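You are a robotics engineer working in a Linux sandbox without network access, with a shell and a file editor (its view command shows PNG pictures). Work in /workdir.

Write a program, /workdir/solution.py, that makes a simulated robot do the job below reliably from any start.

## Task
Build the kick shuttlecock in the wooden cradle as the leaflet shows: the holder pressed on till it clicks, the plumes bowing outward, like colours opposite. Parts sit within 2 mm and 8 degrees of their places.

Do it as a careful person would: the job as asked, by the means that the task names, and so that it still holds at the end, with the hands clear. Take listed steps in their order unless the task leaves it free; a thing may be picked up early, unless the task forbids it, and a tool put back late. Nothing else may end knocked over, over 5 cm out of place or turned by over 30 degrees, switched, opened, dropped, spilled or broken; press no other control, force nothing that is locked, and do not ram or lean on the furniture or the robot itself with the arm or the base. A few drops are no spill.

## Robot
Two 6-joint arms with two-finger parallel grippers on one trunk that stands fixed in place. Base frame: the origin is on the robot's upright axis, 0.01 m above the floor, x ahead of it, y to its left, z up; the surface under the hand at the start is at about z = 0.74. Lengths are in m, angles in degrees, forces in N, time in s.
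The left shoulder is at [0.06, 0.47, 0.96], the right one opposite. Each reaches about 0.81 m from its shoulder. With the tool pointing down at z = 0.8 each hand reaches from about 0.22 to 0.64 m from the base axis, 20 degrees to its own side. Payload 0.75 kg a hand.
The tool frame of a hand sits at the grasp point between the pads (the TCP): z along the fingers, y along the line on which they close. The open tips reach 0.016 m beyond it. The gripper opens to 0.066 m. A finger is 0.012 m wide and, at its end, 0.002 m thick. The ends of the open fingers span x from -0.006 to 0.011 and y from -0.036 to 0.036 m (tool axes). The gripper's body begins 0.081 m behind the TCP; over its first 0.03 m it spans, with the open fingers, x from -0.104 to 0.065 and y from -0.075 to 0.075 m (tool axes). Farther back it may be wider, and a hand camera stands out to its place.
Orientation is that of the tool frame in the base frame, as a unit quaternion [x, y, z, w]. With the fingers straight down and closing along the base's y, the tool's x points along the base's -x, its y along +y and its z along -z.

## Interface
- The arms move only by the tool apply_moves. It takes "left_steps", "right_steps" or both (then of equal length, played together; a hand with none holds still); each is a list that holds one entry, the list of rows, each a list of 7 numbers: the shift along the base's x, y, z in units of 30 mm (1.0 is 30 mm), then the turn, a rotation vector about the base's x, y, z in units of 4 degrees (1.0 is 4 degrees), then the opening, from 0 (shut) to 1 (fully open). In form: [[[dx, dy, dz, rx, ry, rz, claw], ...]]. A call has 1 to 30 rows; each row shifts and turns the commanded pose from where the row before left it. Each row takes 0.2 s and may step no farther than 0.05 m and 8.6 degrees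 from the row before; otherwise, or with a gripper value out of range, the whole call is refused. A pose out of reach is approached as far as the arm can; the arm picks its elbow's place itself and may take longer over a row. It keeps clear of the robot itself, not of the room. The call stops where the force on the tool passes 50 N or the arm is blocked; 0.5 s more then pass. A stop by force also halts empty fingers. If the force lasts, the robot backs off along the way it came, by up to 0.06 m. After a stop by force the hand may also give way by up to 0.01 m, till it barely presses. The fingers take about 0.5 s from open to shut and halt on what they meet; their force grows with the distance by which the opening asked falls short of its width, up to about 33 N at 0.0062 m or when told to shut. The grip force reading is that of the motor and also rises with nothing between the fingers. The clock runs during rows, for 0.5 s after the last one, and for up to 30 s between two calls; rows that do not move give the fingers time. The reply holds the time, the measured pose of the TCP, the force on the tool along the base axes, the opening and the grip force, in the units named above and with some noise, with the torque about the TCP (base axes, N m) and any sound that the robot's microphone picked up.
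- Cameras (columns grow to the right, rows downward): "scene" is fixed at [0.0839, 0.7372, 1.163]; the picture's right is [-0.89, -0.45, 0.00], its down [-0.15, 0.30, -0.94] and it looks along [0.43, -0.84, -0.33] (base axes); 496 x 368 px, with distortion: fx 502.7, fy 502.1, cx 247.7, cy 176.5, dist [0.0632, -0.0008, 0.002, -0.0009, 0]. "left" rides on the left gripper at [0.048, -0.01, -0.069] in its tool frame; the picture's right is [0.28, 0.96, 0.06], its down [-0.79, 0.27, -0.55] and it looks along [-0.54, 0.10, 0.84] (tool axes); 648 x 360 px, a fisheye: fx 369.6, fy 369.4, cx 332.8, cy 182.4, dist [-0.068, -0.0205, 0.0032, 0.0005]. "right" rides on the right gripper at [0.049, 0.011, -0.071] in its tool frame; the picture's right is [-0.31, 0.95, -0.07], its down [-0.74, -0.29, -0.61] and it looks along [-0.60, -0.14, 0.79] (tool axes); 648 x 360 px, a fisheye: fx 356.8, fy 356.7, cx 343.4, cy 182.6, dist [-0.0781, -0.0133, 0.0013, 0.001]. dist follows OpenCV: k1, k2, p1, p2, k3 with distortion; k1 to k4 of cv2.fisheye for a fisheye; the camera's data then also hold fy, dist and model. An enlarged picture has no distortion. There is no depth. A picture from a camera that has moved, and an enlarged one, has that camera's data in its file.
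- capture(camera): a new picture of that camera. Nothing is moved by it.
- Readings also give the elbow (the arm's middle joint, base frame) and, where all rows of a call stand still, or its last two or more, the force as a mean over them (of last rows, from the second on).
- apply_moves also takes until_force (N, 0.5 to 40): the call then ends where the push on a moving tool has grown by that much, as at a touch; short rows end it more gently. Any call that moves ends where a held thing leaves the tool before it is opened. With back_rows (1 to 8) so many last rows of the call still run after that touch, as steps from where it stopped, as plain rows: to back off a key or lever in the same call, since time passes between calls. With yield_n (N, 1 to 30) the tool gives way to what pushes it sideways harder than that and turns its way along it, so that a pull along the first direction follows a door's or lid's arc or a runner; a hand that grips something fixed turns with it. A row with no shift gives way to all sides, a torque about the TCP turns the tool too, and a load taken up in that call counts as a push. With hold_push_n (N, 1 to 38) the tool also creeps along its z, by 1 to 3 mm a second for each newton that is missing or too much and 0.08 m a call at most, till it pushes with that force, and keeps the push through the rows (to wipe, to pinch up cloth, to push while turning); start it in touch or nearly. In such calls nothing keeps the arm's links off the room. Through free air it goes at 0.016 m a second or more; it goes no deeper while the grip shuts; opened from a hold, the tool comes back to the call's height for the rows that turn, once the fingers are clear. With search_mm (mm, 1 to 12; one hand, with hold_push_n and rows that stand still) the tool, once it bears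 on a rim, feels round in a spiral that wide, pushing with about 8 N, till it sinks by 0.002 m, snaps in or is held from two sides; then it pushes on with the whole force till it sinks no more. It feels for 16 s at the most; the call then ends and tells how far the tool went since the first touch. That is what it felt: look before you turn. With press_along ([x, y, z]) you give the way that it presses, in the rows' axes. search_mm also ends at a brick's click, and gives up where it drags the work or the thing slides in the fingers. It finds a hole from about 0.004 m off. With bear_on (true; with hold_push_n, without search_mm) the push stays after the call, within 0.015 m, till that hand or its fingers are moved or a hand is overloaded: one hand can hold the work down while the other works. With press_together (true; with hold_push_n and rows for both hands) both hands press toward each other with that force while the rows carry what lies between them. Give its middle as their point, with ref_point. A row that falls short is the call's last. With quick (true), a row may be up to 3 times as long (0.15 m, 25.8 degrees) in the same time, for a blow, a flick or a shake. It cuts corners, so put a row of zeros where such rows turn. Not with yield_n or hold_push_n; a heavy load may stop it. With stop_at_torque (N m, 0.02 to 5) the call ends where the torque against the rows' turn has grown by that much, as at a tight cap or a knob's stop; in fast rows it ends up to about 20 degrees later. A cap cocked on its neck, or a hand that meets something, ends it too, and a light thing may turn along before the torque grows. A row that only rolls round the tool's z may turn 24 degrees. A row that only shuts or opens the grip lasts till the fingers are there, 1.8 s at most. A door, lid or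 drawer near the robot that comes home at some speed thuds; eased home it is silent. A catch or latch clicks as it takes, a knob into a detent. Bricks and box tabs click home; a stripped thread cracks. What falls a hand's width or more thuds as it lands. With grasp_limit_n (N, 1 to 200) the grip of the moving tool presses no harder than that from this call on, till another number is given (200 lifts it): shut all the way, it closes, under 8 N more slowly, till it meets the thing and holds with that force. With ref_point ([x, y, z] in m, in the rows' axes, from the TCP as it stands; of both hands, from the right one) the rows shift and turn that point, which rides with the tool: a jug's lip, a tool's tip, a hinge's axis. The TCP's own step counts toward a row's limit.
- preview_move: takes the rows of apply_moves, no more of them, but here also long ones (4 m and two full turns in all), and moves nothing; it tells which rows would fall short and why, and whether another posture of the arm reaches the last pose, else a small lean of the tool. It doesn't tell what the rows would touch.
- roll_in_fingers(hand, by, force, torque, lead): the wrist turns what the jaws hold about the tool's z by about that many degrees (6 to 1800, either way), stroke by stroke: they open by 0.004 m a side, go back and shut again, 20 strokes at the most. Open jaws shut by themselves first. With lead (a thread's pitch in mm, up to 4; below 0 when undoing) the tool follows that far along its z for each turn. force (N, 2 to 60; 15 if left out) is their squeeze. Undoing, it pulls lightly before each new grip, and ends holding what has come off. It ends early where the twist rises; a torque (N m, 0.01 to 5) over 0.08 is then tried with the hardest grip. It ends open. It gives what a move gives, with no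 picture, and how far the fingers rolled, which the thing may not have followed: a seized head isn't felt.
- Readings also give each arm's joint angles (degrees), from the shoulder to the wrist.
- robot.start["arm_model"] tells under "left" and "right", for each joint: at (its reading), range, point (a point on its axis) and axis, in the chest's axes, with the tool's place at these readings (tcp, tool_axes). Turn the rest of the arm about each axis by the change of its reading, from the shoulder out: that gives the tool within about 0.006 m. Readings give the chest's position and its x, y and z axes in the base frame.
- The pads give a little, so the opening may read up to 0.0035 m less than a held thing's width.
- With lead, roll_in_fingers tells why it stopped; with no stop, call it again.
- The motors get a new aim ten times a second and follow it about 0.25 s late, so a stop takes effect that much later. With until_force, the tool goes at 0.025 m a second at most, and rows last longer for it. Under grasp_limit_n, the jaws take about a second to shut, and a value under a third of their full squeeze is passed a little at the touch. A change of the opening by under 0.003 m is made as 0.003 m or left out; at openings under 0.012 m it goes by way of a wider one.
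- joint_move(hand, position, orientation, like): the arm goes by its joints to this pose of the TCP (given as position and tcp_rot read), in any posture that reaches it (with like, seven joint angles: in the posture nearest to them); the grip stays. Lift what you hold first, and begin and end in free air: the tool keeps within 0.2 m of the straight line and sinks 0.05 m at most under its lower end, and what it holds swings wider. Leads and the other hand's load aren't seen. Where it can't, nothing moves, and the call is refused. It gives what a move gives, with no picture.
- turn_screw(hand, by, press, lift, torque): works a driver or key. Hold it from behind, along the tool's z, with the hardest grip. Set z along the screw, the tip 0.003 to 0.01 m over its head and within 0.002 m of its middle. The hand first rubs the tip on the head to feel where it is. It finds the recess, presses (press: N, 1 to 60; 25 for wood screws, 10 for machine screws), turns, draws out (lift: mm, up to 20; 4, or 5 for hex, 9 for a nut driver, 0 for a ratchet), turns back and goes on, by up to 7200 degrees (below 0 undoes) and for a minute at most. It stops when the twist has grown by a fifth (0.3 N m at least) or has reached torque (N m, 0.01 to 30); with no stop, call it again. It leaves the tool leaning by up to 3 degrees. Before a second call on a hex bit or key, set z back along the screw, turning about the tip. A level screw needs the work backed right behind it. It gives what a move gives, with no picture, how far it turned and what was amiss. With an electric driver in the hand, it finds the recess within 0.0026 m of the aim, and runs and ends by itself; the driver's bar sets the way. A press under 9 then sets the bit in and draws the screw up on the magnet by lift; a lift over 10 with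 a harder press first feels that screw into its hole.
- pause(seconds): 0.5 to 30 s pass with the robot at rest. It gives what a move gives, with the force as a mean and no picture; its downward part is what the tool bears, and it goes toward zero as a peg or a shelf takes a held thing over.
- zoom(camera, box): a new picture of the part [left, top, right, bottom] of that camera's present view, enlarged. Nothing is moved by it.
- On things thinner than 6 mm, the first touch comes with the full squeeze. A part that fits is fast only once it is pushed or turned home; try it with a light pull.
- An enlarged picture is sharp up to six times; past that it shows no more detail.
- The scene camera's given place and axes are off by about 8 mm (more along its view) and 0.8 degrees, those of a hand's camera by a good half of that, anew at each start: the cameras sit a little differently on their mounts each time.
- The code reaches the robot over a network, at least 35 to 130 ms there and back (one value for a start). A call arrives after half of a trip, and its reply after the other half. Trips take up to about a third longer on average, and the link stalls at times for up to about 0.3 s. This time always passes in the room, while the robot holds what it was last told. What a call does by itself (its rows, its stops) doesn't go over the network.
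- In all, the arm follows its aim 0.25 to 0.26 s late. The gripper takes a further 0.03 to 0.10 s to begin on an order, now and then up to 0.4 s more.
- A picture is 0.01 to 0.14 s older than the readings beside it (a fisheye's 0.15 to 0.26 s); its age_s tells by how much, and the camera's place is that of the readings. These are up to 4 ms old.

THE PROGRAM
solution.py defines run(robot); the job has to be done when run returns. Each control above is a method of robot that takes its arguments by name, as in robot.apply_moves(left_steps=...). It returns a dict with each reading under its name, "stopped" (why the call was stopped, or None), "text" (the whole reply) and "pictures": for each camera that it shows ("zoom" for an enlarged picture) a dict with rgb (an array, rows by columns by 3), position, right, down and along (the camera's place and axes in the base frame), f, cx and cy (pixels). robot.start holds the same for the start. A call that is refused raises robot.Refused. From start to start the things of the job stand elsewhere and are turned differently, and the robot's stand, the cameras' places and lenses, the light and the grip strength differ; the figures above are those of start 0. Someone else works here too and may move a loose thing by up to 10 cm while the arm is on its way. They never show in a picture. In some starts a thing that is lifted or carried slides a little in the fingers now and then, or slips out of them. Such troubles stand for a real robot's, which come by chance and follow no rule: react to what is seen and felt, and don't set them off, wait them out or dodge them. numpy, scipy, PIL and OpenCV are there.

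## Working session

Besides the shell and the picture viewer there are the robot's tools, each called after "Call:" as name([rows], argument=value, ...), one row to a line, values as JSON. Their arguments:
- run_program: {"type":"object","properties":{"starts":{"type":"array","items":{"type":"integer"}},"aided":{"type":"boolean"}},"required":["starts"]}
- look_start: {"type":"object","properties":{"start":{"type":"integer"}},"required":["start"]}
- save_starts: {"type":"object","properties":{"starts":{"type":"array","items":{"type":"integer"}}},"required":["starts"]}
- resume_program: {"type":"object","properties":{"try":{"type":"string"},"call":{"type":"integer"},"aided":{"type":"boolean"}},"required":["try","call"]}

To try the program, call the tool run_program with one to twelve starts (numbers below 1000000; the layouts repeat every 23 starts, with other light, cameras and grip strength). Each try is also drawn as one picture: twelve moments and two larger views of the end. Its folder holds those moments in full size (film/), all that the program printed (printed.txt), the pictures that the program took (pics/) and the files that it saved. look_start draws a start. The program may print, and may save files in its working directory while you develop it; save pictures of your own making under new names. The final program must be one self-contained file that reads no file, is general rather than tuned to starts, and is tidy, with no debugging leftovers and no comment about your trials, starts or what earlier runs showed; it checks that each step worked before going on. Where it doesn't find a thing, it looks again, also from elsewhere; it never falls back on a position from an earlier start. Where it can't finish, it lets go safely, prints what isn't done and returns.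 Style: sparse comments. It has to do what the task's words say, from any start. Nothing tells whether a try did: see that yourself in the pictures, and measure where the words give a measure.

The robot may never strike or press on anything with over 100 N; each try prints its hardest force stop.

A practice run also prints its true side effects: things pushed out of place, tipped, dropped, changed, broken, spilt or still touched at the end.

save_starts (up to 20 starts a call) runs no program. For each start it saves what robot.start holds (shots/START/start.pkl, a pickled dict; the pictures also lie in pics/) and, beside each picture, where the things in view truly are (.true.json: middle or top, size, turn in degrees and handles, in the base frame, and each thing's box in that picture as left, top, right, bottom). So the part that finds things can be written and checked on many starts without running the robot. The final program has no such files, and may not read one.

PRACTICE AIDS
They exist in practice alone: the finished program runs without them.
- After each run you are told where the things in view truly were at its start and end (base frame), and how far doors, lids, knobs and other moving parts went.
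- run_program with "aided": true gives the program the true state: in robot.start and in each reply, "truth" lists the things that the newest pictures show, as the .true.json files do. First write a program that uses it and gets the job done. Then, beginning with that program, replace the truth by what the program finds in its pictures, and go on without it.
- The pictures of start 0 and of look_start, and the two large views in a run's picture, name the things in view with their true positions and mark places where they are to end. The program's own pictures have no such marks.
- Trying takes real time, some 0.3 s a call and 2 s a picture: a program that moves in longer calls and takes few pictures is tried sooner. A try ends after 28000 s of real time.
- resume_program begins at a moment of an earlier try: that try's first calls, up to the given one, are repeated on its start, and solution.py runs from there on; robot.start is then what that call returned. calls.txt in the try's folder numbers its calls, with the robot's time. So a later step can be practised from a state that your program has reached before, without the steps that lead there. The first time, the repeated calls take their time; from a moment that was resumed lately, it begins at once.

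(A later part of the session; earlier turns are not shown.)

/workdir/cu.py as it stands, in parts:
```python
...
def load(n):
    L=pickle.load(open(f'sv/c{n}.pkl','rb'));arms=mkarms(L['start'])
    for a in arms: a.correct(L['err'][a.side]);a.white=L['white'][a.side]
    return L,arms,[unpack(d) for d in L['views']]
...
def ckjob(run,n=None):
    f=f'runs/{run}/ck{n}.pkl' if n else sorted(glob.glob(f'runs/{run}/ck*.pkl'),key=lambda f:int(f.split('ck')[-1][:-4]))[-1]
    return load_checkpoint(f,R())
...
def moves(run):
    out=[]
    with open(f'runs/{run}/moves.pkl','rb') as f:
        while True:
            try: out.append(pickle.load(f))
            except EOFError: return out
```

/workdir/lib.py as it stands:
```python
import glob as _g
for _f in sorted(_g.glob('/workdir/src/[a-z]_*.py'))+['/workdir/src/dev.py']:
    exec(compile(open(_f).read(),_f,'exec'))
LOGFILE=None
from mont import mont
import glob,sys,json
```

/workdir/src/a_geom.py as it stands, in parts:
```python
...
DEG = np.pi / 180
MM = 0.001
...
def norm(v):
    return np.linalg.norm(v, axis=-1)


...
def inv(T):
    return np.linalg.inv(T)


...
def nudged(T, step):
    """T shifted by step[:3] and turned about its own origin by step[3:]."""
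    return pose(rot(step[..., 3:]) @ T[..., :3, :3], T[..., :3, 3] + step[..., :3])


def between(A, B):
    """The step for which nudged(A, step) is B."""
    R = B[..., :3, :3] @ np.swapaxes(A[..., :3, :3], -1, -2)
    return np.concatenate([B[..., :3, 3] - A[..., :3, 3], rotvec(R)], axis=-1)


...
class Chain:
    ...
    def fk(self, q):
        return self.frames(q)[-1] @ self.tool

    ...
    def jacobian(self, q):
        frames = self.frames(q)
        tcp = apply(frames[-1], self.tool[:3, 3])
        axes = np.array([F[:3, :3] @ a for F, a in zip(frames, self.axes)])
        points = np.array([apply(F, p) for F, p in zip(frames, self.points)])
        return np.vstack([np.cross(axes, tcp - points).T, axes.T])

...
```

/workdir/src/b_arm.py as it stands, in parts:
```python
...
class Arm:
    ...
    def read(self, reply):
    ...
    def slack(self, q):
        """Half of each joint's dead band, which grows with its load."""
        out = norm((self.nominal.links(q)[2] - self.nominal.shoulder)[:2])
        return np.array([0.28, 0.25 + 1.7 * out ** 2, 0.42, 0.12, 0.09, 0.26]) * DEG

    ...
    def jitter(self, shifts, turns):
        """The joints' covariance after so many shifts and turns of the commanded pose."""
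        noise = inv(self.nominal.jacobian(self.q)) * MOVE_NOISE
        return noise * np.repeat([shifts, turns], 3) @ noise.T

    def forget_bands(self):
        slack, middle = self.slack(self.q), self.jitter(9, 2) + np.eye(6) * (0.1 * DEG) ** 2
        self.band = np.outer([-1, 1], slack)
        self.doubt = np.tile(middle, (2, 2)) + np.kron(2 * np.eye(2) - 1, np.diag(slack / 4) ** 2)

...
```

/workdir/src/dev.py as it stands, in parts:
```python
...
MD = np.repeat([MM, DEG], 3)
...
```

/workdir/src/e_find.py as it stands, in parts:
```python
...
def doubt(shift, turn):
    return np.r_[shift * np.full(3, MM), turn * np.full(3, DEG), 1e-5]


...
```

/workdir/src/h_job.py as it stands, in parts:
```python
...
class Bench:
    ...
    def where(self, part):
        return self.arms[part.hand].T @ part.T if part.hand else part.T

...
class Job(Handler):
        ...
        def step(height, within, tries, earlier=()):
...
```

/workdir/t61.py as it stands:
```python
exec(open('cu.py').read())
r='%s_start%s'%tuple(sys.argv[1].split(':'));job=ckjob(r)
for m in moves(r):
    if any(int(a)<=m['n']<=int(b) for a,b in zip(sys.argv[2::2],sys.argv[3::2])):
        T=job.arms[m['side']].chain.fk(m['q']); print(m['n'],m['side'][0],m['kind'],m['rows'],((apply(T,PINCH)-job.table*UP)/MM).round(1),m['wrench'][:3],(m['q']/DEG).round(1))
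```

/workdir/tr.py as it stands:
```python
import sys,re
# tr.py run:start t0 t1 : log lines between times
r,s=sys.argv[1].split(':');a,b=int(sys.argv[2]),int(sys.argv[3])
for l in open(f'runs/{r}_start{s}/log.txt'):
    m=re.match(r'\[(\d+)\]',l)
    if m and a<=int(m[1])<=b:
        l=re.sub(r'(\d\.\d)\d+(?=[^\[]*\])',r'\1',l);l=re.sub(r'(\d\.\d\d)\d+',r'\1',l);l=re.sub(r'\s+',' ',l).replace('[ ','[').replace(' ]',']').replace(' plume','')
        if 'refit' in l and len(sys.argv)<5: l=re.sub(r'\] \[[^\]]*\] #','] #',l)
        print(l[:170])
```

```bash
cd /workdir; python tr.py 053:83 940 1060 | cut -c1-150 | tail -22; cat > t91.py <<'E'
exec(open('cu.py').read())
import glob
def tilt(T,C): 
    z=(inv(C)@T)[:3,2]; return (z[:2]/DEG).round(1)
if ':' in sys.argv[1]:
    r='runs/%s_start%s'%tuple(sys.argv[1].split(':'));last=None
    for f in sorted(glob.glob(r+'/s[0-9]*.pkl')):
        P=pickle.load(open(f,'rb'))['parts']
        if P[2]['T'] is not None and not P[2]['hand'] and norm(P[2]['T'][:2,3]-P[0]['T'][:2,3])<.01:
            t=tilt(P[2]['T'],P[0]['T'])
            if last is None or norm(t-last)>.5: print(f[-8:],t,((inv(P[0]['T'])@P[2]['T'])[:3,3]/MM).round(1),tilt(P[4]['T'],P[0]['T']),((inv(P[0]['T'])@P[4]['T'])[:3,3]/MM).round(1));last=t
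else:
  for run in sys.argv[1:]:
    for r in sorted(glob.glob(f'runs/{run}_start*')):
        f=max(glob.glob(r+'/ck*.pkl'),key=lambda s:int(s.split('ck')[-1][:-4]));P=pickle.load(open(f,'rb'))['parts']
        if any(p['T'] is None or p['seat'] is None for p in P[1:]): continue
        C=P[0]['T'];H=C@P[2]['seat']
        print(r[5:],'holder',tilt(P[2]['T'],C),(between(H,P[2]['T'])/MD).round(1)[[0,1,2,5]],'yellow',tilt(P[4]['T'],C),'plumes',[(round(float(norm(m[:3])/MM),1),round(float(norm(m[3:])/DEG),1)) for p in P[5:9] for m in [between(H@p['seat'],p['T'])]])
E
OMP_NUM_THREADS=1 python t91.py 053:83;OMP_NUM_THREADS=1 python t91.py 052 053
```

```text
[942] refit feather holder 0.74 379 0 [0.5 0.5 0.7] #56 
[942] off [0.6 0.9 14.2 -0.6 0.6 0.2] [-4.1 -5.8 -0.4] [0.6 -0.1 24.3] 
[963] refit feather holder 0.75 406 0 [0.5 0.5 0.7] #57 
[963] off [-0.4 -0.1 11.1 -1.2 1.5 -0.1] [-3.3 -3.7 1.1] [0.6 -0.3 24.3] 
[970] refit feather holder 0.72 265 0 [0.6 0.5 0.6] #58 
[970] off [0.5 0.1 7.5 -0.8 1.3 0.2] [-0.1 0.5 5.6] [0.3 -0.3 23.8] 
[976] refit feather holder 0.72 265 0 [0.6 0.5 0.6] #59 
[976] off [0.5 0.0 7.2 -0.5 1.8 -0.1] [0.7 1.4 7.3] [0.4 -0.3 24.0] 
[989] pressed 16 [0.5 0.7 21.4] [477.7 -76.5 824.6] [-0.8 -0.1 -7.2] 
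[1015] NOTE 580.1 None snap 
[1015] pressed 24 [4.4 4.3 21.2] [475.5 -76.5 814.1] [-1.3 -0.5 -3.4] 
[1045] refit feather holder 0.73 357 0 [0.6 0.5 0.6] #60 
[1045] off [0.4 1.3 0.8 0.0 0.6 -0.7] 
[1045] CHECKPOINT 311 done feather holder 
[1045] direct [0.7 0.3] 
[1057] pick pink right 1.03 0.01 [1.7 0. 43.7] [0.2 0.6 -0.7] [12.4 29.7 126.6 93.4 40.2 -56.5] 
s060.pkl [-3.5 -0.9] [ 0.6  0.4 29.5] [-1.4 -0.5] [ 0.5 -0.1 26. ]
s094.pkl [-3.  -0.7] [ 0.7  0.4 29.9] [-0.1  0. ] [ 0.1  0.1 26.3]
s111.pkl [-1.3 -0.3] [ 0.4 -0.1 29.6] [ 1.  -0.1] [ 0.4  0.  26.1]
s113.pkl [-1.9 -0.4] [ 0.2 -0.1 29.3] [0.8 0. ] [ 0.   0.4 26. ]
052_start47 holder [-0.1  0.1] [0.1 0.1 0.3 1.4] yellow [ 1.6 -2.6] plumes [(0.8, 4.8), (0.6, 5.7), (1.1, 6.1), (1.4, 6.9)]
052_start48 holder [-0.1 -1. ] [-0.1  0.8 -0.1  0.7] yellow [ 0.4 -1.5] plumes [(0.9, 5.8), (1.2, 6.0), (0.7, 4.4), (1.2, 5.8)]
052_start52 holder [-0.   0.1] [-0.7  0.7  0.  -1.6] yellow [ 0.5 -1.3] plumes [(1.8, 5.0), (0.7, 6.2), (1.7, 6.1), (0.3, 6.4)]
052_start53 holder [-0.2  0.2] [ 0.1  0.8  0.1 -0. ] yellow [-2.4  0.4] plumes [(1.6, 4.3), (0.8, 5.1), (1.3, 6.0), (1.1, 5.0)]
052_start54 holder [-0.1  0.2] [ 0.1 -0.2  0.2  0.7] yellow [-0.8  0.1] plumes [(1.1, 5.9), (0.8, 5.1), (0.9, 5.7), (0.6, 4.6)]
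052_start55 holder [ 0.3 -0.3] [ 0.3 -0.6 -0.  -0.3] yellow [ 0.6 -1.3] plumes [(1.0, 4.3), (1.3, 5.2), (0.7, 6.1), (1.1, 4.8)]
052_start58 holder [ 0.1 -0.2] [ 0.2 -0.5 -0.   1.1] yellow [ 0.6 -0.3] plumes [(1.3, 6.0), (0.7, 5.0), (0.8, 6.1), (1.2, 5.9)]
052_start86 holder [-0.2  0.1] [ 0.3  0.5 -0.2  0.1] yellow [-1.7  0.3] plumes [(1.8, 6.2), (0.9, 5.7), (0.9, 4.3), (0.7, 5.4)]
052_start90 holder [-0.1 -0.4] [-0.6  0.7  0.   0.8] yellow [-0.8 -0.8] plumes [(1.3, 5.7), (1.3, 4.9), (0.7, 6.5), (1.6, 4.5)]
052_start96 holder [0.1 0.1] [0.2 0.4 0.2 1.7] yellow [-1.7  0.2] plumes [(0.5, 4.5), (1.5, 4.5), (1.8, 6.1), (1.8, 4.6)]
053_start102 holder [-0.2 -0.1] [-0.2 -0.9  0.2  2.2] yellow [-1.3 -0.8] plumes [(1.7, 4.8), (0.6, 6.4), (1.6, 6.4), (1.6, 6.2)]
053_start105 holder [ 0.  -0.2] [-0.5 -0.   0.2  1.7] yellow [-1.   0.3] plumes [(1.1, 6.2), (1.1, 5.0), (1.6, 6.0), (1.1, 4.6)]
053_start256 holder [-0.4  0.2] [ 0.4  0.1  0.5 -0.1] yellow [-0.8  1.3] plumes [(1.2, 5.3), (1.2, 4.5), (1.5, 5.4), (1.0, 5.0)]
053_start69 holder [-0.5  0. ] [-0.6  0.5  0.2 -0.5] yellow [-2.9 -0.6] plumes [(1.1, 6.0), (0.7, 6.4), (2.0, 5.5), (0.5, 6.2)]
053_start74 holder [-0.5 -0.1] [-0.3  0.1  0.3  0.1] yellow [-0.7 -0. ] plumes [(2.0, 4.5), (1.5, 4.2), (0.7, 5.3), (1.7, 6.1)]
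053_start80 holder [-0.2 -0. ] [-0.2 -0.3 -0.5 -0.3] yellow [-0.   0.4] plumes [(1.0, 4.3), (0.4, 5.6), (1.2, 5.6), (0.3, 4.6)]
053_start83 holder [-2.1 -0.3] [ 0.3 -0.1  1.1  0.2] yellow [-0.5 -0. ] plumes [(2.0, 6.2), (1.6, 8.1), (2.0, 3.7), (1.4, 7.0)]
053_start84 holder [-0.2  0.1] [0.5 0.3 0.3 0.9] yellow [-1.4  2.2] plumes [(1.9, 4.6), (1.3, 4.3), (1.4, 6.0), (1.8, 4.6)]
053_start85 holder [-0.   0.3] [0.2 0.1 0.2 0.4] yellow [-1.7  0.9] plumes [(1.0, 5.9), (1.7, 5.1), (1.1, 4.9), (1.3, 5.6)]
053_start87 holder [ 0.1 -0.1] [ 0.5 -0.6  0.1  0.2] yellow [-1.5 -0.1] plumes [(0.4, 5.6), (1.4, 5.4), (1.5, 5.8), (0.8, 5.1)]
```

```bash
cd /workdir; OMP_NUM_THREADS=1 python t91.py 041 045 050 051 | sed 's/yellow.*plumes//' | awk '{print}' | sed -E 's/\([0-9.]+, ([0-9.]+)\)/\1/g' | cut -c1-110; for r in runs/05[23]_start*; do echo -n "${r#runs/} "; grep -h "pressed" $r/log.txt | awk '{printf "%s ", $3}'; echo; done
```

```text
041_start20 holder [ 0.1 -0.5] [ 0.7  0.  -0.3 -0.5]  [6.4, 4.3, 6.1, 5.4]
041_start21 holder [0.2 0.1] [-0.4  0.4 -0.1 -0. ]  [4.9, 5.3, 3.9, 5.7]
041_start22 holder [0.3 0.3] [0.5 0.3 0.4 4.1]  [7.3, 5.6, 6.8, 6.9]
041_start27 holder [-0.1  0.3] [ 0.3 -0.2  0.1 -0.4]  [5.2, 4.1, 5.8, 6.3]
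041_start33 holder [-0.4  0.1] [ 0.5 -0.  -0.1 -0. ]  [4.0, 5.1, 6.1, 4.1]
041_start34 holder [ 1.6 -1.1] [-0.1  0.9  0.5 -0.2]  [3.5, 5.8, 5.9, 3.2]
041_start36 holder [ 0.1 -0.2] [0.2 0.3 0.3 0.4]  [6.3, 6.0, 5.9, 4.4]
041_start40 holder [-0.3  0. ] [-0.1 -0.6  0.  -0.6]  [4.3, 4.8, 5.5, 4.0]
041_start41 holder [-0.1 -0.3] [ 0.2 -0.5  0.1 -1.1]  [6.0, 6.6, 6.0, 5.9]
045_start23 holder [-0.2  0. ] [ 0.6  0.4 -0.1 -0.3]  [4.2, 4.5, 5.5, 5.2]
045_start24 holder [0.1 0.3] [ 0.1  0.5  0.  -0.3]  [5.0, 6.3, 4.4, 6.3]
045_start25 holder [0.1 0.3] [ 0.1 -0.4  0.2  0.5]  [5.4, 4.2, 6.2, 4.1]
045_start28 holder [-0.1 -0. ] [-0.2  0.2  0.3  2.6]  [5.1, 5.0, 5.2, 6.2]
045_start29 holder [-0.2 -0. ] [ 0.6 -0.7  0.1 -0.9]  [4.3, 4.7, 4.5, 4.6]
045_start30 holder [0.1 0. ] [-0.   0.5  0.4  1.2]  [5.6, 4.5, 5.9, 4.4]
045_start31 holder [-0.7 -0.3] [ 0.1 -0.5  0.  -0.4]  [6.4, 5.7, 6.0, 5.5]
045_start32 holder [ 0.2 -0.1] [ 0.7 -0.6  0.  -0.4]  [5.4, 5.2, 4.7, 5.9]
045_start35 holder [0.  0.3] [-0.7 -0.4 -0.1  1.1]  [4.7, 6.3, 4.7, 4.5]
045_start49 holder [-0.5  0.2] [ 0.2  0.4  0.2 -0.7]  [4.3, 4.7, 4.8, 6.1]
050_start210 holder [-0.6 -0.1] [-0.  -0.6 -0.2 -0.4]  [4.9, 4.5, 4.8, 5.7]
050_start50 holder [0.1 0.4] [-0.3 -0.3  0.3 -0.8]  [5.5, 5.2, 4.9, 6.3]
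050_start60 holder [-0.3 -0.3] [-0.3 -0.6  0.   0.6]  [5.4, 4.6, 6.0, 5.3]
050_start61 holder [-0.1  0.3] [-0.1  0.4 -0.1 -1.4]  [4.9, 5.8, 4.4, 5.5]
050_start62 holder [-0.3  0.3] [0.5 0.6 0.1 1.2]  [4.5, 5.7, 5.8, 6.6]
050_start63 holder [-0.1  0.2] [-0.5 -0.3  0.   0.2]  [5.3, 4.8, 6.0, 2.8]
050_start64 holder [ 0.1 -0.2] [ 0.3 -0.6 -0.2 -0.2]  [4.5, 6.1, 5.7, 5.6]
050_start65 holder [-0.1 -0.2] [ 0.1 -0.6  0.4 -0.9]  [5.7, 4.6, 4.2, 6.0]
051_start233 holder [-0.   0.1] [-0.5  0.1  0.2  0.4]  [6.2, 4.3, 6.1, 4.2]
051_start46 holder [-0.3  0. ] [-0.2  0.5  0.7 -0.5]  [5.0, 4.4, 5.8, 6.1]
051_start51 holder [-0.1  0. ] [ 0.6 -0.6 -0.3 -0.9]  [4.1, 4.8, 6.0, 4.5]
051_start57 holder [ 0. -0.] [-0.4  0.2 -0.3  0.4]  [5.7, 4.1, 4.2, 5.7]
051_start66 holder [-0.3 -0.2] [ 0.6  0.1 -0.2  1. ]  [5.0, 5.8, 4.4, 4.5]
051_start68 holder [1.3 0.9] [-0.1  0.6  0.6  1.8]  [6.6, 6.4, 6.5, 5.9]
051_start73 holder [0.3 0.4] [-0.2 -0.3  0.   0.5]  [5.6, 4.5, 5.9, 4.4]
051_start79 holder [-1.1 -1. ] [-0.4 -0.1  0.4  0.8]  [3.7, 4.9, 5.0, 3.8]
051_start82 holder [-0.3  0.3] [ 0.2 -0.7  0.2  0.9]  [6.3, 5.4, 6.0, 5.1]
052_start47 22 16 
052_start48 22 16 
052_start52 22 16 
052_start53 22 16 24 
052_start54 22 16 24 
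052_start55 22 16 24 
052_start58 16 
052_start86 16 24 
052_start90 16 
052_start96 22 16 
053_start102 22 16 
053_start105 22 16 
053_start256 16 
053_start69 22 16 24 32 
053_start74 22 16 24 
053_start80 22 16 24 
053_start83 22 16 24 
053_start84 22 28 16 
053_start85 22 16 
053_start87 22 16 
```

```bash
cd /workdir; python tr.py 053:85 1600 1680 | cut -c1-150 | head -24; echo; python tr.py 053:83 1395 1440 | cut -c1-150 | head -14; echo; python tr.py 053:84 1410 1660 | grep -v refit | cut -c1-120 | head -44
```

```text
[1616] refit green 0.76 313 0 [0.7 0.7 0.8] #117 
[1616] off [-0.5 0.5 0.0 3.2 3.9 -0.3] 
[1616] CHECKPOINT 572 done green 
[1617] direct [1.7 1.3] 
[1617] pick green right 2.69 0.01 [36.9 0. 119.9] [-0.0 0.7 -0.6] [0.7 57.7 64.8 50. 71.7 -81.7] 
[1617] path left 16 -0.0 [20. 20.] 
[1625] close green 0.65 51 [-1.9 -0.3 0.9 1.3 -1.1 0.1] #118 
[1627] close green 0.56 64 [-2.2 0.2 0.9 1.5 -0.7 0.6] #119 
[1631] close green 0.54 56 [-2.2 0.2 1.0 1.5 -0.6 0.6] #120 
[1635] close green 0.58 60 [-2.1 0.2 0.7 1.4 -0.4 0.7] #121 
[1641] glide off right [0. 0. 35.] [-5.1 6.8 -16.2] 
[1642] refit green 0.41 14 1 [] #122 
[1642] hold 0.3 [4.1 -5.1 0.1 0.1 0.0 4.3] pinch [34.1 -0.9 114.1] 
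[1651] refit green 0.57 268 30 [] #123 
[1651] hold 0.3 [-3.1 -13.9 -10.3 5.3 -5.1 5.6] pinch [36.8 0.1 119.4] 
[1651] room 20.0 
[1651] direct or taken 0.26 4.55 
[1651] CHECKPOINT 602 held green 
[1659] path right 26 -0.63 [-1.7 14.0] 

[1406] path left 18 -0.0 [20. 20.] 
[1415] refit green 0.75 387 0 [0.6 0.7 0.7] #107 
[1415] off [14.9 0.8 43.1 0.2 -0.7 0.4] [2.1 0.1 1.6] [39.8 0.8 118.8] 
[1415] insert green right 0.24 [20.1 52.4 47.3 69.1 83.5 -54.6] [70.0 50.1 67.1 -69.9 47.4 97.0] 
[1418] glide off right [-12.1 0.7 -22.4] [0.7 0.5 -11.2] 
[1419] refit green 0.76 384 0 [0.6 0.6 0.6] #108 
[1419] off [-0.3 -0.3 11.2 -0.2 0.7 0.4] [11.6 5.1 -1.5] [39.6 0.8 118.5] 
[1420] path left 19 -1.10 [20. 20.] 

[1416] hold 3.6 [-0.5 0.1 0.8 1.3 1.0 -0.1] pinch [-0.7 -0.2 10.4] 
[1420] close green 0.67 74 [0.9 0.6 0. -0.5 -0.9 -1.5] #101 
[1422] glide off right [6.5 21.5 -17.2] [-0.7 -1.4 6.9] 
[1424] close green 0.63 90 [1.2 0.5 -0.3 -0.8 -0.7 -1.5] #102 
[1426] close green 0.73 81 [0.8 0.4 -0.4 -1.1 -0.5 -1.3] #103 
[1430] close green 0.71 77 [0.6 0.4 -0.2 -1.1 -0.4 -1.3] #104 
[1450] hold 1.1 [0.6 3.7 -2.0 -1.9 -0.4 -1.7] pinch [28.9 0.0 111.4] 
[1450] room 20.0 
[1450] direct or taken 0.32 4.66 
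[1450] CHECKPOINT 560 held green 
[1478] off [19.7 3.5 39.3 3.3 -1.3 3.1] [1.6 0.5 1.1] [28.9 -0.1 111.0] 
[1478] insert green right 0.32 [8.0 45.6 58. 55.9 99.3 111.0] [43.0 51.6 58.6 58.6 41.7 -124.4] 
[1500] off [-1.1 -0.6 22.2 -0.4 0.3 0.4] [-5.8 -0.8 -1.2] [28.7 -0.3 110.5] 
[1511] off [-1.4 -4.0 21.6 -3.3 -0.1 -3.2] [-5.8 -0.8 -1.2] [29.2 -0.3 111.1] 
[1518] off [-0.5 -0.1 16.4 -0.1 0.2 -0.6] [-5.7 -1. -0.4] [29.2 -0.2 111.2] 
[1522] off [-4.2 1.4 12.8 0.3 1.1 0.0] [2.5 0.5 0.6] [30.2 -0.5 110.1] 
[1528] off [3.1 -1.4 20.9 -0.5 -1.3 -0.2] [1.1 0.1 -2.4] [29.8 -0.5 110.3] 
[1538] off [3.6 -1.5 20.7 -0.4 -1.5 -0.1] [1.1 0.1 -2.4] [29.5 -0.4 110.6] 
[1541] off [0.2 -0.1 17.3 -0.7 -1.9 -0.9] [5.6 1. -1.6] [29.4 -0.3 110.8] 
[1545] off [0.3 1.0 13.3 0.8 -1.7 -3.3] [5.8 0.9 -0.4] [28.1 2.2 108.9] 
[1553] off [-0.6 -3.0 11.3 -0.8 -1.5 -3.6] [4.4 0.8 0.3] [27.8 3.2 108.1] 
[1582] off [0.4 7.2 21.7 3.4 -0.8 0.3] [-9.6 -2.2 0.4] [28.3 2.2 108.9] 
[1596] off [0.0 2.1 18.9 0.0 -1.4 2.8] [-9.6 -2.2 0.4] [29.4 -0.4 111.3] 
[1599] off [0.2 0.1 17.5 0.2 -0.0 0.2] [3.5 1.3 -1.7] [29.3 -0.3 111.1] 
[1604] off [0.9 0.2 13.5 0.1 -0.4 -0.2] [3.8 1.4 0.9] [29.3 -0.4 110.4] 
[1613] off [-2.1 1.0 13.0 0.5 -0.2 0.1] [2.8 -0.4 1.] [30. -0.4 110.2] 
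[1622] off [1.8 0. 21.6 -0.2 -0.0 -0.6] [-0.9 0.7 -2.3] [29.8 -0.5 110.4] 
[1631] off [3.1 -0.4 21.1 -0.1 -0.6 -0.5] [-0.9 0.7 -2.3] [29.5 -0.4 110.9] 
[1634] off [0.0 0.2 17.6 -0.3 -0.9 -1.3] [9.3 1.1 -1.9] [29.5 -0.3 110.9] 
[1642] off [-0.1 -2.8 13.4 -0.9 -1.0 -4.0] [6.6 0.4 -0.3] [28.9 2.5 109.6] 
[1642] TROUBLE the green does not go in build>mount>insert 
[1648] hold 0.7 [-1.0 -2.0 0.7 -0.2 0.4 2.2] pinch [28.3 2.1 110.3] 
[1654] hold 0.7 [0.9 1.0 2.2 2.8 -0.9 -2.0] pinch [28.2 0.8 110.9] 
[1654] direct [inf 1.7] 
[1654] room 20.0 
[1654] direct or taken 2.31 4.77 
[1654] CHECKPOINT 640 held green 
```

```bash
cd /workdir; cat t64.py; awk '$3>1405 && $3<1422 {print $1,$2,$3}' runs/053_start83/times.txt | tr '\n' ';'; echo; awk '$3>1615 && $3<1662 {print $1,$2,$3}' runs/053_start85/times.txt | tr '\n' ';'
```

```text
exec(open('cu.py').read())
r='%s_start%s'%tuple(sys.argv[1].split(':'))
f=lambda x:' '.join(f'{v:5.2f}' for v in x/DEG)
for m in moves(r):
    if any(int(a)<=m['n']<=int(b) for a,b in zip(sys.argv[3::2],sys.argv[4::2])) and m['side'][0]==sys.argv[2]:
        J=[1,2,4];print(m['n'],m['kind'][:5],'told',f((m['aim']-m['aim0'])[J]),'moved',f((m['q']-m['q0'])[J]),'lead',f((m['aim']+m['sag']-m['q'])[J]),'band',f(m['band'][0][J]),'|',f(m['band'][1][J]),'q3',round(m['q'][2]/DEG))
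503 apply_moves 1406.0;504 apply_moves 1409.1;505 apply_moves 1412.0;506 zoom 1413.0;507 zoom 1413.6;508 apply_moves 1414.7;509 zoom 1417.5;510 zoom 1418.3;511 apply_moves 1420.4;
572 zoom 1615.7;573 apply_moves 1617.4;574 apply_moves 1618.5;575 apply_moves 1619.5;576 apply_moves 1620.6;577 apply_moves 1622.5;578 zoom 1623.9;579 apply_moves 1624.7;580 zoom 1626.2;581 apply_moves 1626.9;582 apply_moves 1628.0;583 apply_moves 1628.7;584 apply_moves 1629.4;585 apply_moves 1630.0;586 zoom 1630.5;587 apply_moves 1631.2;588 apply_moves 1631.8;589 apply_moves 1632.4;590 apply_moves 1633.0;591 apply_moves 1633.5;592 zoom 1634.1;593 apply_moves 1634.8;594 apply_moves 1635.4;595 apply_moves 1635.8;596 apply_moves 1636.4;597 apply_moves 1637.0;598 apply_moves 1637.5;599 apply_moves 1638.7;600 zoom 1640.8;601 apply_moves 1642.0;602 zoom 1646.3;603 apply_moves 1651.4;604 apply_moves 1659.2;605 apply_moves 1661.6;
```

```bash
cd /workdir; export OMP_NUM_THREADS=1; python t64.py 053:83 r 495 530 | head -12;  python t61.py 053:83 495 522 | grep " r "; echo; python t64.py 053:85 r 575 606; python t61.py 053:85 575 606 | grep " r "
```

```text
498 swing told -7.25 -10.27  6.54 moved -6.20 -9.67  6.51 lead -0.60 -0.98  0.20 band -0.67 -0.42 -0.04 |  0.63  0.43  0.15 q3 54
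499 swing told -6.31 -3.07  4.10 moved -6.03 -4.05  4.55 lead -0.95  0.05 -0.20 band -0.61 -0.74  0.05 |  0.86  0.12  0.23 q3 50
500 swing told 23.27 -14.80 15.85 moved 21.93 -14.77 15.55 lead  0.49 -0.08  0.00 band -0.87 -0.04 -0.33 |  0.51  0.80 -0.15 q3 36
501 swing told -0.14 12.81 -5.84 moved -0.17 11.86 -5.64 lead  0.54  0.83 -0.26 band -0.92 -0.19 -0.18 |  0.65  0.64  0.00 q3 47
508 glide told -1.91  7.04 -2.41 moved -0.45  7.42 -2.70 lead -1.03  0.50 -0.01 band  0.30 -0.87 -0.06 |  0.75  0.07  0.12 q3 55
517 creep told -0.06  0.02  0.09 moved -0.15  0.25 -0.03 lead -0.93  0.24  0.14 band -0.56 -0.29 -0.23 |  0.51  0.61 -0.06 q3 55
518 creep told -0.32  0.01  0.03 moved -0.15 -0.01 -0.01 lead -1.10  0.28  0.18 band -0.72 -0.53 -0.12 |  0.72  0.29  0.09 q3 55
519 creep told  0.81 -1.19  0.36 moved  0.02 -0.31  0.27 lead -0.29 -0.62  0.27 band -0.86 -0.38 -0.10 |  0.66  0.44  0.13 q3 55
520 creep told -0.69  0.76 -0.14 moved -0.03  0.06  0.01 lead -0.95  0.09  0.11 band -0.82 -0.51 -0.08 |  0.73  0.37  0.17 q3 55
521 creep told  0.64 -0.79  0.13 moved  0.03 -0.54 -0.01 lead -0.33 -0.15  0.24 band -0.87 -0.47 -0.09 |  0.71  0.43  0.16 q3 54
522 creep told -0.47  0.64  0.11 moved -0.04  0.06  0.07 lead -0.75  0.41  0.28 band -0.89 -0.31 -0.09 |  0.66  0.52  0.18 q3 54
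525 creep told  1.14  1.25 -0.82 moved -0.02  0.88 -0.61 lead  0.43  0.78  0.05 band -0.86 -0.35 -0.09 |  0.69  0.47  0.21 q3 55
498 r swing 7 [442.6  22.2 274.7] [ 0.6  2.4 -1.6] [ 65.3  36.7  54.3 -49.5  69.1 130.5]
499 r swing 27 [410.8  13.4 329.1] [-0.7  0.8 -3.2] [41.7 30.7 50.3 37.3 73.7 -1.6]
500 r swing 10 [544.3 -94.2 267.1] [-4.6 -2.   0.6] [ 18.8  52.6  35.5  68.3  89.2 -44. ]
501 r swing 5 [535.3 -82.2 206.7] [2.1 0.1 1.6] [ 20.2  52.4  47.4  69.2  83.6 -54.7]
508 r glide 9 [523.8 -80.9 173. ] [11.6  5.1 -1.5] [ 20.7  52.   54.8  70.2  80.9 -59.5]
517 r creep 2 [523.3 -81.  173.3] [12.7  4.9 -1.3] [ 20.7  51.8  55.   70.2  80.8 -59.6]
518 r creep 2 [523.5 -81.1 174.8] [ 9.   2.9 -2.3] [ 20.7  51.7  55.   70.2  80.8 -59.6]
519 r creep 2 [523.3 -81.  176.4] [-3.6 -1.5 -1.8] [ 20.7  51.7  54.7  70.2  81.1 -59.4]
520 r creep 2 [523.2 -81.1 176.5] [ 5.5  1.4 -1.8] [ 20.7  51.7  54.8  70.2  81.1 -59.3]
521 r creep 2 [524.6 -80.6 178.9] [-3.9 -1.8 -1.2] [ 20.7  51.7  54.3  70.2  81.1 -59.1]
522 r creep 2 [524.2 -80.7 179. ] [ 5.3  2.  -2. ] [ 20.7  51.6  54.3  70.2  81.2 -59. ]

577 swing told  7.20  9.03 -15.36 moved  5.78  7.92 -14.97 lead  0.54  0.54 -0.43 band -0.84 -0.42 -0.21 |  0.56  0.50  0.03 q3 65
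579 glide told  3.56  1.52 -3.47 moved  3.38  1.76 -3.91 lead  0.73  0.26  0.00 band -0.81 -0.29 -0.23 |  0.62  0.54 -0.05 q3 67
581 glide told  1.49 -2.40  0.49 moved  1.16 -1.19  0.35 lead  1.06 -0.94  0.13 band -0.67 -0.49 -0.03 |  0.72  0.33  0.15 q3 66
582 creep told -0.03  0.98 -0.55 moved -0.00  0.02 -0.36 lead  1.00  0.07 -0.08 band -0.55 -0.76 -0.01 |  0.90  0.19  0.15 q3 66
583 creep told  0.35 -1.29  0.61 moved  0.28 -0.50  0.39 lead  1.04 -0.67  0.14 band -0.58 -0.72 -0.05 |  0.92  0.23  0.12 q3 65
584 creep told  0.08  0.01  0.10 moved  0.00 -0.00 -0.00 lead  1.09 -0.62  0.23 band -0.62 -0.65 -0.05 |  0.94  0.26  0.12 q3 65
585 creep told  0.10 -0.14  0.07 moved  0.21 -0.30  0.27 lead  0.95 -0.41  0.02 band -0.61 -0.68 -0.03 |  0.98  0.22  0.16 q3 65
587 creep told -0.73  1.04 -0.70 moved -0.03  0.11 -0.17 lead  0.23  0.53 -0.52 band -0.69 -0.53 -0.07 |  0.94  0.33  0.10 q3 65
588 creep told  0.03  0.23 -0.32 moved -0.08  0.22 -0.21 lead  0.32  0.55 -0.62 band -0.74 -0.44 -0.30 |  0.89  0.43  0.05 q3 65
589 creep told  0.02  0.27 -0.29 moved -0.17  0.35 -0.34 lead  0.51  0.45 -0.54 band -0.78 -0.40 -0.40 |  0.86  0.48  0.03 q3 66
590 creep told  0.55 -0.74  0.01 moved  0.02 -0.03  0.01 lead  1.03 -0.26 -0.50 band -0.78 -0.41 -0.42 |  0.86  0.47  0.04 q3 66
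591 creep told -0.51  1.07 -0.45 moved -0.15  0.35 -0.34 lead  0.66  0.46 -0.58 band -0.75 -0.48 -0.42 |  0.94  0.43  0.05 q3 66
593 creep told  0.58 -1.07  0.22 moved -0.01  0.02 -0.02 lead  1.13 -0.62 -0.31 band  0.39 -0.54 -0.45 |  0.88  0.44  0.04 q3 66
594 creep told  0.08  0.14 -0.24 moved  0.00  0.00  0.00 lead  1.11 -0.46 -0.51 band  0.32 -0.56 -0.43 |  0.90  0.42  0.04 q3 66
595 creep told  0.09 -0.11 -0.08 moved -0.00 -0.02 -0.01 lead  1.10 -0.53 -0.55 band  0.25 -0.61 -0.44 |  0.89  0.38  0.05 q3 66
596 creep told -0.76  1.35 -0.46 moved -0.17  0.36 -0.36 lead  0.41  0.47 -0.61 band  0.19 -0.59 -0.45 |  0.88  0.40  0.04 q3 66
597 creep told  0.05  0.32 -0.32 moved -0.11  0.25 -0.23 lead  0.48  0.55 -0.67 band  0.24 -0.56 -0.48 |  0.79  0.43  0.02 q3 67
598 grip told  0.00 -0.00  0.00 moved  0.15  0.00 -0.51 lead  0.26  0.55 -0.11 band  0.14 -0.49 -0.51 |  0.70  0.49  0.00 q3 67
599 glide told -4.35  0.88  2.05 moved -2.39  0.76  1.60 lead -1.75  0.66  0.37 band  0.04 -0.39 -0.48 |  0.44  0.51  0.04 q3 67
604 swing told -11.04 -6.41 10.86 moved -11.29 -5.16 10.80 lead -1.44 -0.57  0.51 band -0.53 -0.25 -0.53 |  0.27  0.62  0.19 q3 62
605 swing told -14.28 31.45 -40.58 moved -13.99 29.81 -39.87 lead -1.74  1.09 -0.29 band -0.88 -0.52  0.06 |  0.82  0.34  0.24 q3 92
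606 swing told -24.07 18.02  4.75 moved -24.29 18.64  5.00 lead -1.70  0.47 -0.62 band -0.90 -0.24 -0.21 |  0.45  0.64 -0.03 q3 111
577 r swing 10 [ 589.8 -326.1   53.1] [-5.  -0.2  0.9] [ -1.2  52.9  65.2  48.3  76.1 -79.3]
579 r glide 12 [ 587.5 -320.9   16. ] [ 3.3 -0.1  1.9] [ -0.9  56.3  67.   51.   72.2 -84.6]
581 r glide 5 [ 587.1 -313.3   11.2] [-9.1 -0.3  2.7] [ -0.1  57.5  65.8  51.2  72.5 -84.2]
582 r creep 2 [ 588.6 -313.3   11.3] [ 0.5 -1.7  2. ] [ -0.2  57.5  65.8  51.4  72.2 -84.3]
583 r creep 2 [ 589.  -313.1   11.3] [-9.6 -1.4  4. ] [ -0.2  57.8  65.3  51.4  72.6 -84.2]
584 r creep 2 [ 589.  -313.    11.3] [-7.  -0.7  3.9] [ -0.2  57.8  65.3  51.4  72.6 -84.2]
585 r creep 2 [ 589.1 -312.9   11. ] [-10.   -1.6   5.2] [ -0.2  58.   65.   51.4  72.8 -84.2]
587 r creep 2 [ 589.3 -313.1   10.8] [ 3.4 -3.1  4.5] [ -0.2  57.9  65.1  51.5  72.7 -84.2]
588 r creep 2 [ 589.5 -313.2   10.7] [ 2.7 -4.2  5.7] [ -0.2  57.9  65.3  51.6  72.5 -84.2]
589 r creep 2 [ 589.5 -313.1   10.7] [ 3.7 -5.5  6.1] [ -0.2  57.7  65.7  51.8  72.1 -84.1]
590 r creep 2 [ 589.6 -313.1   10.7] [-2.9 -6.3  8.3] [ -0.2  57.7  65.6  51.8  72.1 -84.1]
591 r creep 2 [ 589.7 -313.1   10.6] [ 3.5 -5.8  6.5] [ -0.2  57.5  66.   52.   71.8 -84.2]
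593 r creep 2 [ 589.7 -313.1   10.6] [-8.7 -5.8  9.6] [ -0.2  57.5  66.   52.   71.8 -84.1]
594 r creep 2 [ 589.7 -313.1   10.6] [-9.7 -6.9 10.2] [ -0.2  57.5  66.   52.   71.8 -84.1]
595 r creep 2 [ 589.8 -313.2   10.6] [-10.7  -6.5  10.2] [ -0.2  57.5  66.   51.9  71.8 -84. ]
596 r creep 2 [ 589.8 -313.3   10.5] [ 0.9 -8.   9.9] [ -0.2  57.4  66.3  52.1  71.4 -84. ]
597 r creep 2 [ 589.9 -313.2   10.5] [-1.  -7.9  9.9] [ -0.2  57.3  66.6  52.3  71.2 -84. ]
598 r grip 3 [ 588.2 -302.1    9.2] [-3.2 -2.3  6.2] [  0.9  57.4  66.6  52.6  70.7 -84.1]
599 r glide 11 [ 582.7 -295.3   28. ] [ 6.5 -0.2 -4.5] [  1.7  55.   67.4  51.7  72.3 -81.5]
604 r swing 11 [ 563.5 -166.   238.6] [-0.5 -0.3 -4. ] [ 10.9  43.7  62.2  74.2  83.1 -63.6]
605 r swing 9 [537.8 -88.5 203.5] [ 6.7  2.8 -2.7] [ 25.1  29.7  92.   93.1  43.2 -76. ]
606 r swing 12 [424.7 -74.9 374.8] [ 5.5  4.1 -0.7] [ 32.7   5.5 110.7 120.   48.2 -52.9]
```

```bash
cd /workdir; cat t65.py; grep -n "def moves" -A8 cu.py; ls runs/05[0-3]_*/moves.pkl | wc -l
```

```text
exec(open('cu.py').read())
LOGFILE=None
DATA=[]
for r in sorted(glob.glob('runs/041_*')):
    r=r[5:];job=ckjob(r);M=moves(r)
    for s,a in job.arms.items(): DATA.append((r,a,[m for m in M if m['side']==s]))
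def replay(learn,forget,P,show=False):
    E={'swing':[],'glide':[],'creep':[]};per={}
    for r,a,M in DATA:
        a.q=M[0]['q0'];a.command=a.nominal.fk(M[0]['aim0']);a.P=P;a.wide=np.zeros(6);a.band=None;forget(a)
        for m in M:
            a.q=m['q0'];aim0=a.aim;step=m.setdefault('step',None)
            if step is None: step=m['step']=between(a.nominal.fk(m['aim0']),a.nominal.fk(m['aim']));m['J']=a.nominal.jacobian(m['q'])
            a.command=nudged(a.command,step);a.q=m['q'];aim=a.aim
            free=aim+m['sag']-m['q0'];band=a.band if m['kind']!='swing' else np.outer([-1,1],a.slack(a.q))
            pred=aim+m['sag']-np.clip(free,*band)
            if m['kind'] in E and norm(m['wrench'][:3])<15:
                e=norm(m['J'][:3]@(pred-m['q']))/MM;E[m['kind']].append(e)
                if m['kind']!='swing': per.setdefault(r[-2:],[]).append(e)
            if m['kind']!='press': learn(a,m['q']-m['q0'],aim-aim0,norm(step[3:])>.05*DEG)
    print({k:np.r_[np.mean(v),np.percentile(v,[50,90,99,100])].round(2).tolist() for k,v in E.items()},flush=True)
    if show: print({k:round(float(np.mean(v)),2) for k,v in per.items()})
def forget(self):
    P=self.P;slack=self.slack(self.q)
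    self.band=np.outer([-1,1],slack)
    off=inv(self.nominal.jacobian(self.q))*np.repeat([P['c']*MM,P['r']*DEG],3)
    self.doubt=np.kron(np.ones((2,2)),off@off.T+np.eye(6)*(P['j']*DEG)**2)+np.kron(2*np.eye(2)-1,np.diag(slack*P['w'])**2)
def learn(self,moved,told,turned):
    P=self.P
    if np.abs(moved).max()>P['big']*DEG: forget(self)
    noise=inv(self.nominal.jacobian(self.q))*MOVE_NOISE
    drift=turned*2*noise[:,3:]@noise[:,3:].T+np.eye(6)*(0.01*DEG+P['d']*norm(moved))**2+P['cd']*noise[:,:3]@noise[:,:3].T
    self.doubt=self.doubt+np.kron(np.ones((2,2)),drift)+np.eye(12)*(P['wd']*DEG)**2
    lead,way=self.lead,np.sign(moved)*(np.abs(moved)>0.09*DEG)*(moved*told>0)
    side,joint=np.nonzero([(way<0)|(way==0)&(lead<self.band[0]),(way>0)|(way==0)&(lead>self.band[1])])
    k=6*side+joint
    spread=self.doubt[np.ix_(k,k)]+noise[joint,:3]@noise[joint,:3].T+np.diag(P['n']*DEG+np.minimum(P['o']*abs(moved[joint]),P['om']*DEG))**2
    gain=self.doubt[:,k]@inv(spread)
    self.band=self.band+(gain@(lead[joint]-self.band[side,joint])).reshape(2,6)
    self.doubt=self.doubt-gain@self.doubt[k]
    if P['fold']:
        c=self.band.mean(0)*P['fold'];self.command=self.nominal.fk(self.aim-c);self.band=self.band-c
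P0=dict(c=1,r=.2,j=.1,w=.2,big=20,d=.005,fold=.15,cd=.4,wd=.02,n=.06,o=0,om=.4)
if __name__=='__main__':
    for v in sys.argv[1:]:
        print(v)
        if v=='now': replay(Arm.learn_bands,Arm.forget_bands,P0,True)
        else: replay(learn,forget,{**P0,**eval('dict(%s)'%v)})
41:def moves(run):
42-    out=[]
43-    with open(f'runs/{run}/moves.pkl','rb') as f:
44-        while True:
45-            try: out.append(pickle.load(f))
46-            except EOFError: return out
40
```

```bash
cd /workdir; cat > t92.py <<'E'
exec(open('cu.py').read())
LOGFILE=None
DATA=[]
for r in sorted(glob.glob('runs/05[23]_*')):
    r=r[5:];job=ckjob(r);M=moves(r)
    for s,a in job.arms.items(): DATA.append((r,a,[m for m in M if m['side']==s]))
def replay(P):
    E={'swing':[],'glide':[],'creep':[]};big=[]
    for r,a,M in DATA:
        a.q=M[0]['q0'];a.command=a.nominal.fk(M[0]['aim0']);a.P=P;a.forget_bands()
        for m in M:
            a.q=m['q0'];aim0=a.aim;step=m.setdefault('step',None)
            if step is None: step=m['step']=between(a.nominal.fk(m['aim0']),a.nominal.fk(m['aim']));m['J']=a.nominal.jacobian(m['q'])
            a.command=nudged(a.command,step);a.q=m['q'];aim=a.aim
            free=aim+m['sag']-m['q0'];band=a.band if m['kind']!='swing' else np.outer([-1,1],a.slack(a.q))
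            pred=aim+m['sag']-np.clip(free,*band)
            if m['kind'] in E and norm(m['wrench'][:3])<15:
                e=norm(m['J'][:3]@(pred-m['q']))/MM;E[m['kind']].append(e)
                if m['kind']!='swing' and e>5: big.append((r[2:].replace('_start',':'),m['n'],m['kind'][0],round(float(e))))
            if m['kind']!='press': learn(a,m['q']-m['q0'],aim-aim0,norm(step[3:])>.05*DEG)
            if r=='052_start86' and m['n']==704: break
    print({k:np.r_[np.mean(v),np.percentile(v,[50,90,99,99.9,100])].round(2).tolist() for k,v in E.items()},len(big),big[:14],flush=True)
def learn(self,moved,told,turned):
    P=self.P
    if np.abs(moved).max() > 10 * DEG:
        self.forget_bands()
    self.doubt = self.doubt + np.tile(self.jitter(0.4, 2 * turned), (2, 2)) + np.eye(12) * (0.03 * DEG) ** 2
    lead = self.lead
    inward = np.where(moved < 0, lead - self.band[0], self.band[1] - lead)
    way = np.sign(moved) * (np.abs(moved) > np.maximum(0.09 * DEG, (inward - P['a'] * DEG) * P['b'])) * (moved * told > 0)
    side, joint = np.nonzero([(way < 0) | (way == 0) & (lead < self.band[0]), (way > 0) | (way == 0) & (lead > self.band[1])])
    k = 6 * side + joint
    overshoot = np.minimum(0.08 * DEG + 0.03 * abs(moved), 0.5 * DEG)
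    gain = self.doubt[:, k] @ inv(self.doubt[np.ix_(k, k)] + (self.jitter(1, 0) + np.diag(overshoot ** 2))[np.ix_(joint, joint)])
    band = self.band + (gain @ (lead[joint] - self.band[side, joint])).reshape(2, 6)
    self.doubt = self.doubt - gain @ self.doubt[k]
    bias = 0.15 * band.mean(0)
    self.command, self.band = self.nominal.fk(self.aim - bias), band - bias
for v in sys.argv[1:]:
    print(v);replay(eval('dict(%s)'%v))
E
export OMP_NUM_THREADS=1; (python t92.py a=9,b=0 a=.35,b=.5 a=.2,b=.5 > /tmp/o1 &  python t92.py a=.3,b=1 a=.15,b=1 a=.3,b=2 > /tmp/o2; wait); cat /tmp/o1 /tmp/o2
```

```text
a=9,b=0
{'swing': [1.97, 1.79, 3.31, 5.2, 8.49, 11.14], 'glide': [1.72, 1.48, 2.96, 5.57, 10.68, 18.23], 'creep': [0.85, 0.67, 1.69, 3.68, 4.66, 5.23]} 22 [('2:52', 382, 'g', 8), ('2:55', 111, 'g', 6), ('2:86', 698, 'c', 5), ('2:86', 115, 'g', 6), ('2:86', 641, 'g', 6), ('2:90', 413, 'g', 5), ('2:96', 169, 'g', 5), ('2:96', 177, 'g', 5), ('2:96', 240, 'g', 6), ('3:105', 59, 'g', 6), ('3:105', 548, 'g', 9), ('3:256', 128, 'g', 6), ('3:256', 460, 'g', 6), ('3:69', 550, 'g', 6)]
a=.35,b=.5
{'swing': [1.96, 1.78, 3.3, 5.25, 7.66, 11.06], 'glide': [1.7, 1.48, 2.95, 5.52, 8.1, 8.46], 'creep': [0.84, 0.67, 1.69, 3.57, 4.65, 5.23]} 19 [('2:52', 382, 'g', 8), ('2:55', 111, 'g', 6), ('2:86', 698, 'c', 5), ('2:86', 115, 'g', 6), ('2:86', 641, 'g', 6), ('2:90', 413, 'g', 5), ('2:96', 169, 'g', 5), ('2:96', 177, 'g', 5), ('2:96', 240, 'g', 6), ('3:105', 59, 'g', 6), ('3:256', 128, 'g', 6), ('3:256', 460, 'g', 6), ('3:69', 550, 'g', 6), ('3:74', 69, 'g', 8)]
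a=.2,b=.5
{'swing': [1.96, 1.78, 3.31, 5.25, 7.72, 11.0], 'glide': [1.7, 1.48, 2.95, 5.52, 8.06, 8.46], 'creep': [0.84, 0.67, 1.69, 3.57, 4.65, 5.23]} 19 [('2:52', 382, 'g', 8), ('2:55', 111, 'g', 6), ('2:86', 698, 'c', 5), ('2:86', 115, 'g', 6), ('2:86', 641, 'g', 6), ('2:90', 413, 'g', 5), ('2:96', 169, 'g', 5), ('2:96', 177, 'g', 5), ('2:96', 240, 'g', 6), ('3:105', 59, 'g', 6), ('3:256', 128, 'g', 6), ('3:256', 460, 'g', 6), ('3:69', 550, 'g', 6), ('3:74', 69, 'g', 8)]
a=.3,b=1
{'swing': [1.96, 1.79, 3.31, 5.21, 7.72, 11.0], 'glide': [1.69, 1.49, 2.95, 5.4, 8.13, 8.43], 'creep': [0.84, 0.67, 1.68, 3.57, 4.65, 5.23]} 18 [('2:52', 382, 'g', 8), ('2:55', 111, 'g', 6), ('2:86', 698, 'c', 5), ('2:86', 115, 'g', 6), ('2:86', 641, 'g', 6), ('2:90', 413, 'g', 5), ('2:96', 169, 'g', 5), ('2:96', 177, 'g', 5), ('2:96', 240, 'g', 6), ('3:105', 59, 'g', 6), ('3:256', 128, 'g', 6), ('3:256', 460, 'g', 6), ('3:69', 550, 'g', 6), ('3:74', 69, 'g', 8)]
a=.15,b=1
{'swing': [1.96, 1.79, 3.31, 5.21, 7.71, 11.26], 'glide': [1.69, 1.48, 2.94, 5.39, 8.44, 8.5], 'creep': [0.84, 0.67, 1.69, 3.57, 4.66, 5.23]} 19 [('2:52', 382, 'g', 8), ('2:55', 111, 'g', 6), ('2:86', 698, 'c', 5), ('2:86', 115, 'g', 6), ('2:86', 641, 'g', 6), ('2:90', 413, 'g', 5), ('2:96', 169, 'g', 5), ('2:96', 177, 'g', 5), ('2:96', 240, 'g', 7), ('3:105', 59, 'g', 6), ('3:256', 128, 'g', 6), ('3:256', 460, 'g', 6), ('3:69', 550, 'g', 6), ('3:69', 762, 'g', 5)]
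a=.3,b=2
{'swing': [1.96, 1.78, 3.31, 5.22, 7.71, 11.22], 'glide': [1.69, 1.47, 2.91, 5.5, 8.38, 8.51], 'creep': [0.84, 0.67, 1.69, 3.54, 4.66, 5.23]} 18 [('2:52', 382, 'g', 8), ('2:54', 318, 'g', 6), ('2:55', 111, 'g', 6), ('2:86', 698, 'c', 5), ('2:86', 115, 'g', 6), ('2:86', 641, 'g', 6), ('2:90', 413, 'g', 5), ('2:96', 169, 'g', 5), ('2:96', 177, 'g', 5), ('2:96', 240, 'g', 7), ('3:105', 59, 'g', 6), ('3:256', 128, 'g', 6), ('3:256', 460, 'g', 6), ('3:69', 550, 'g', 6)]
```

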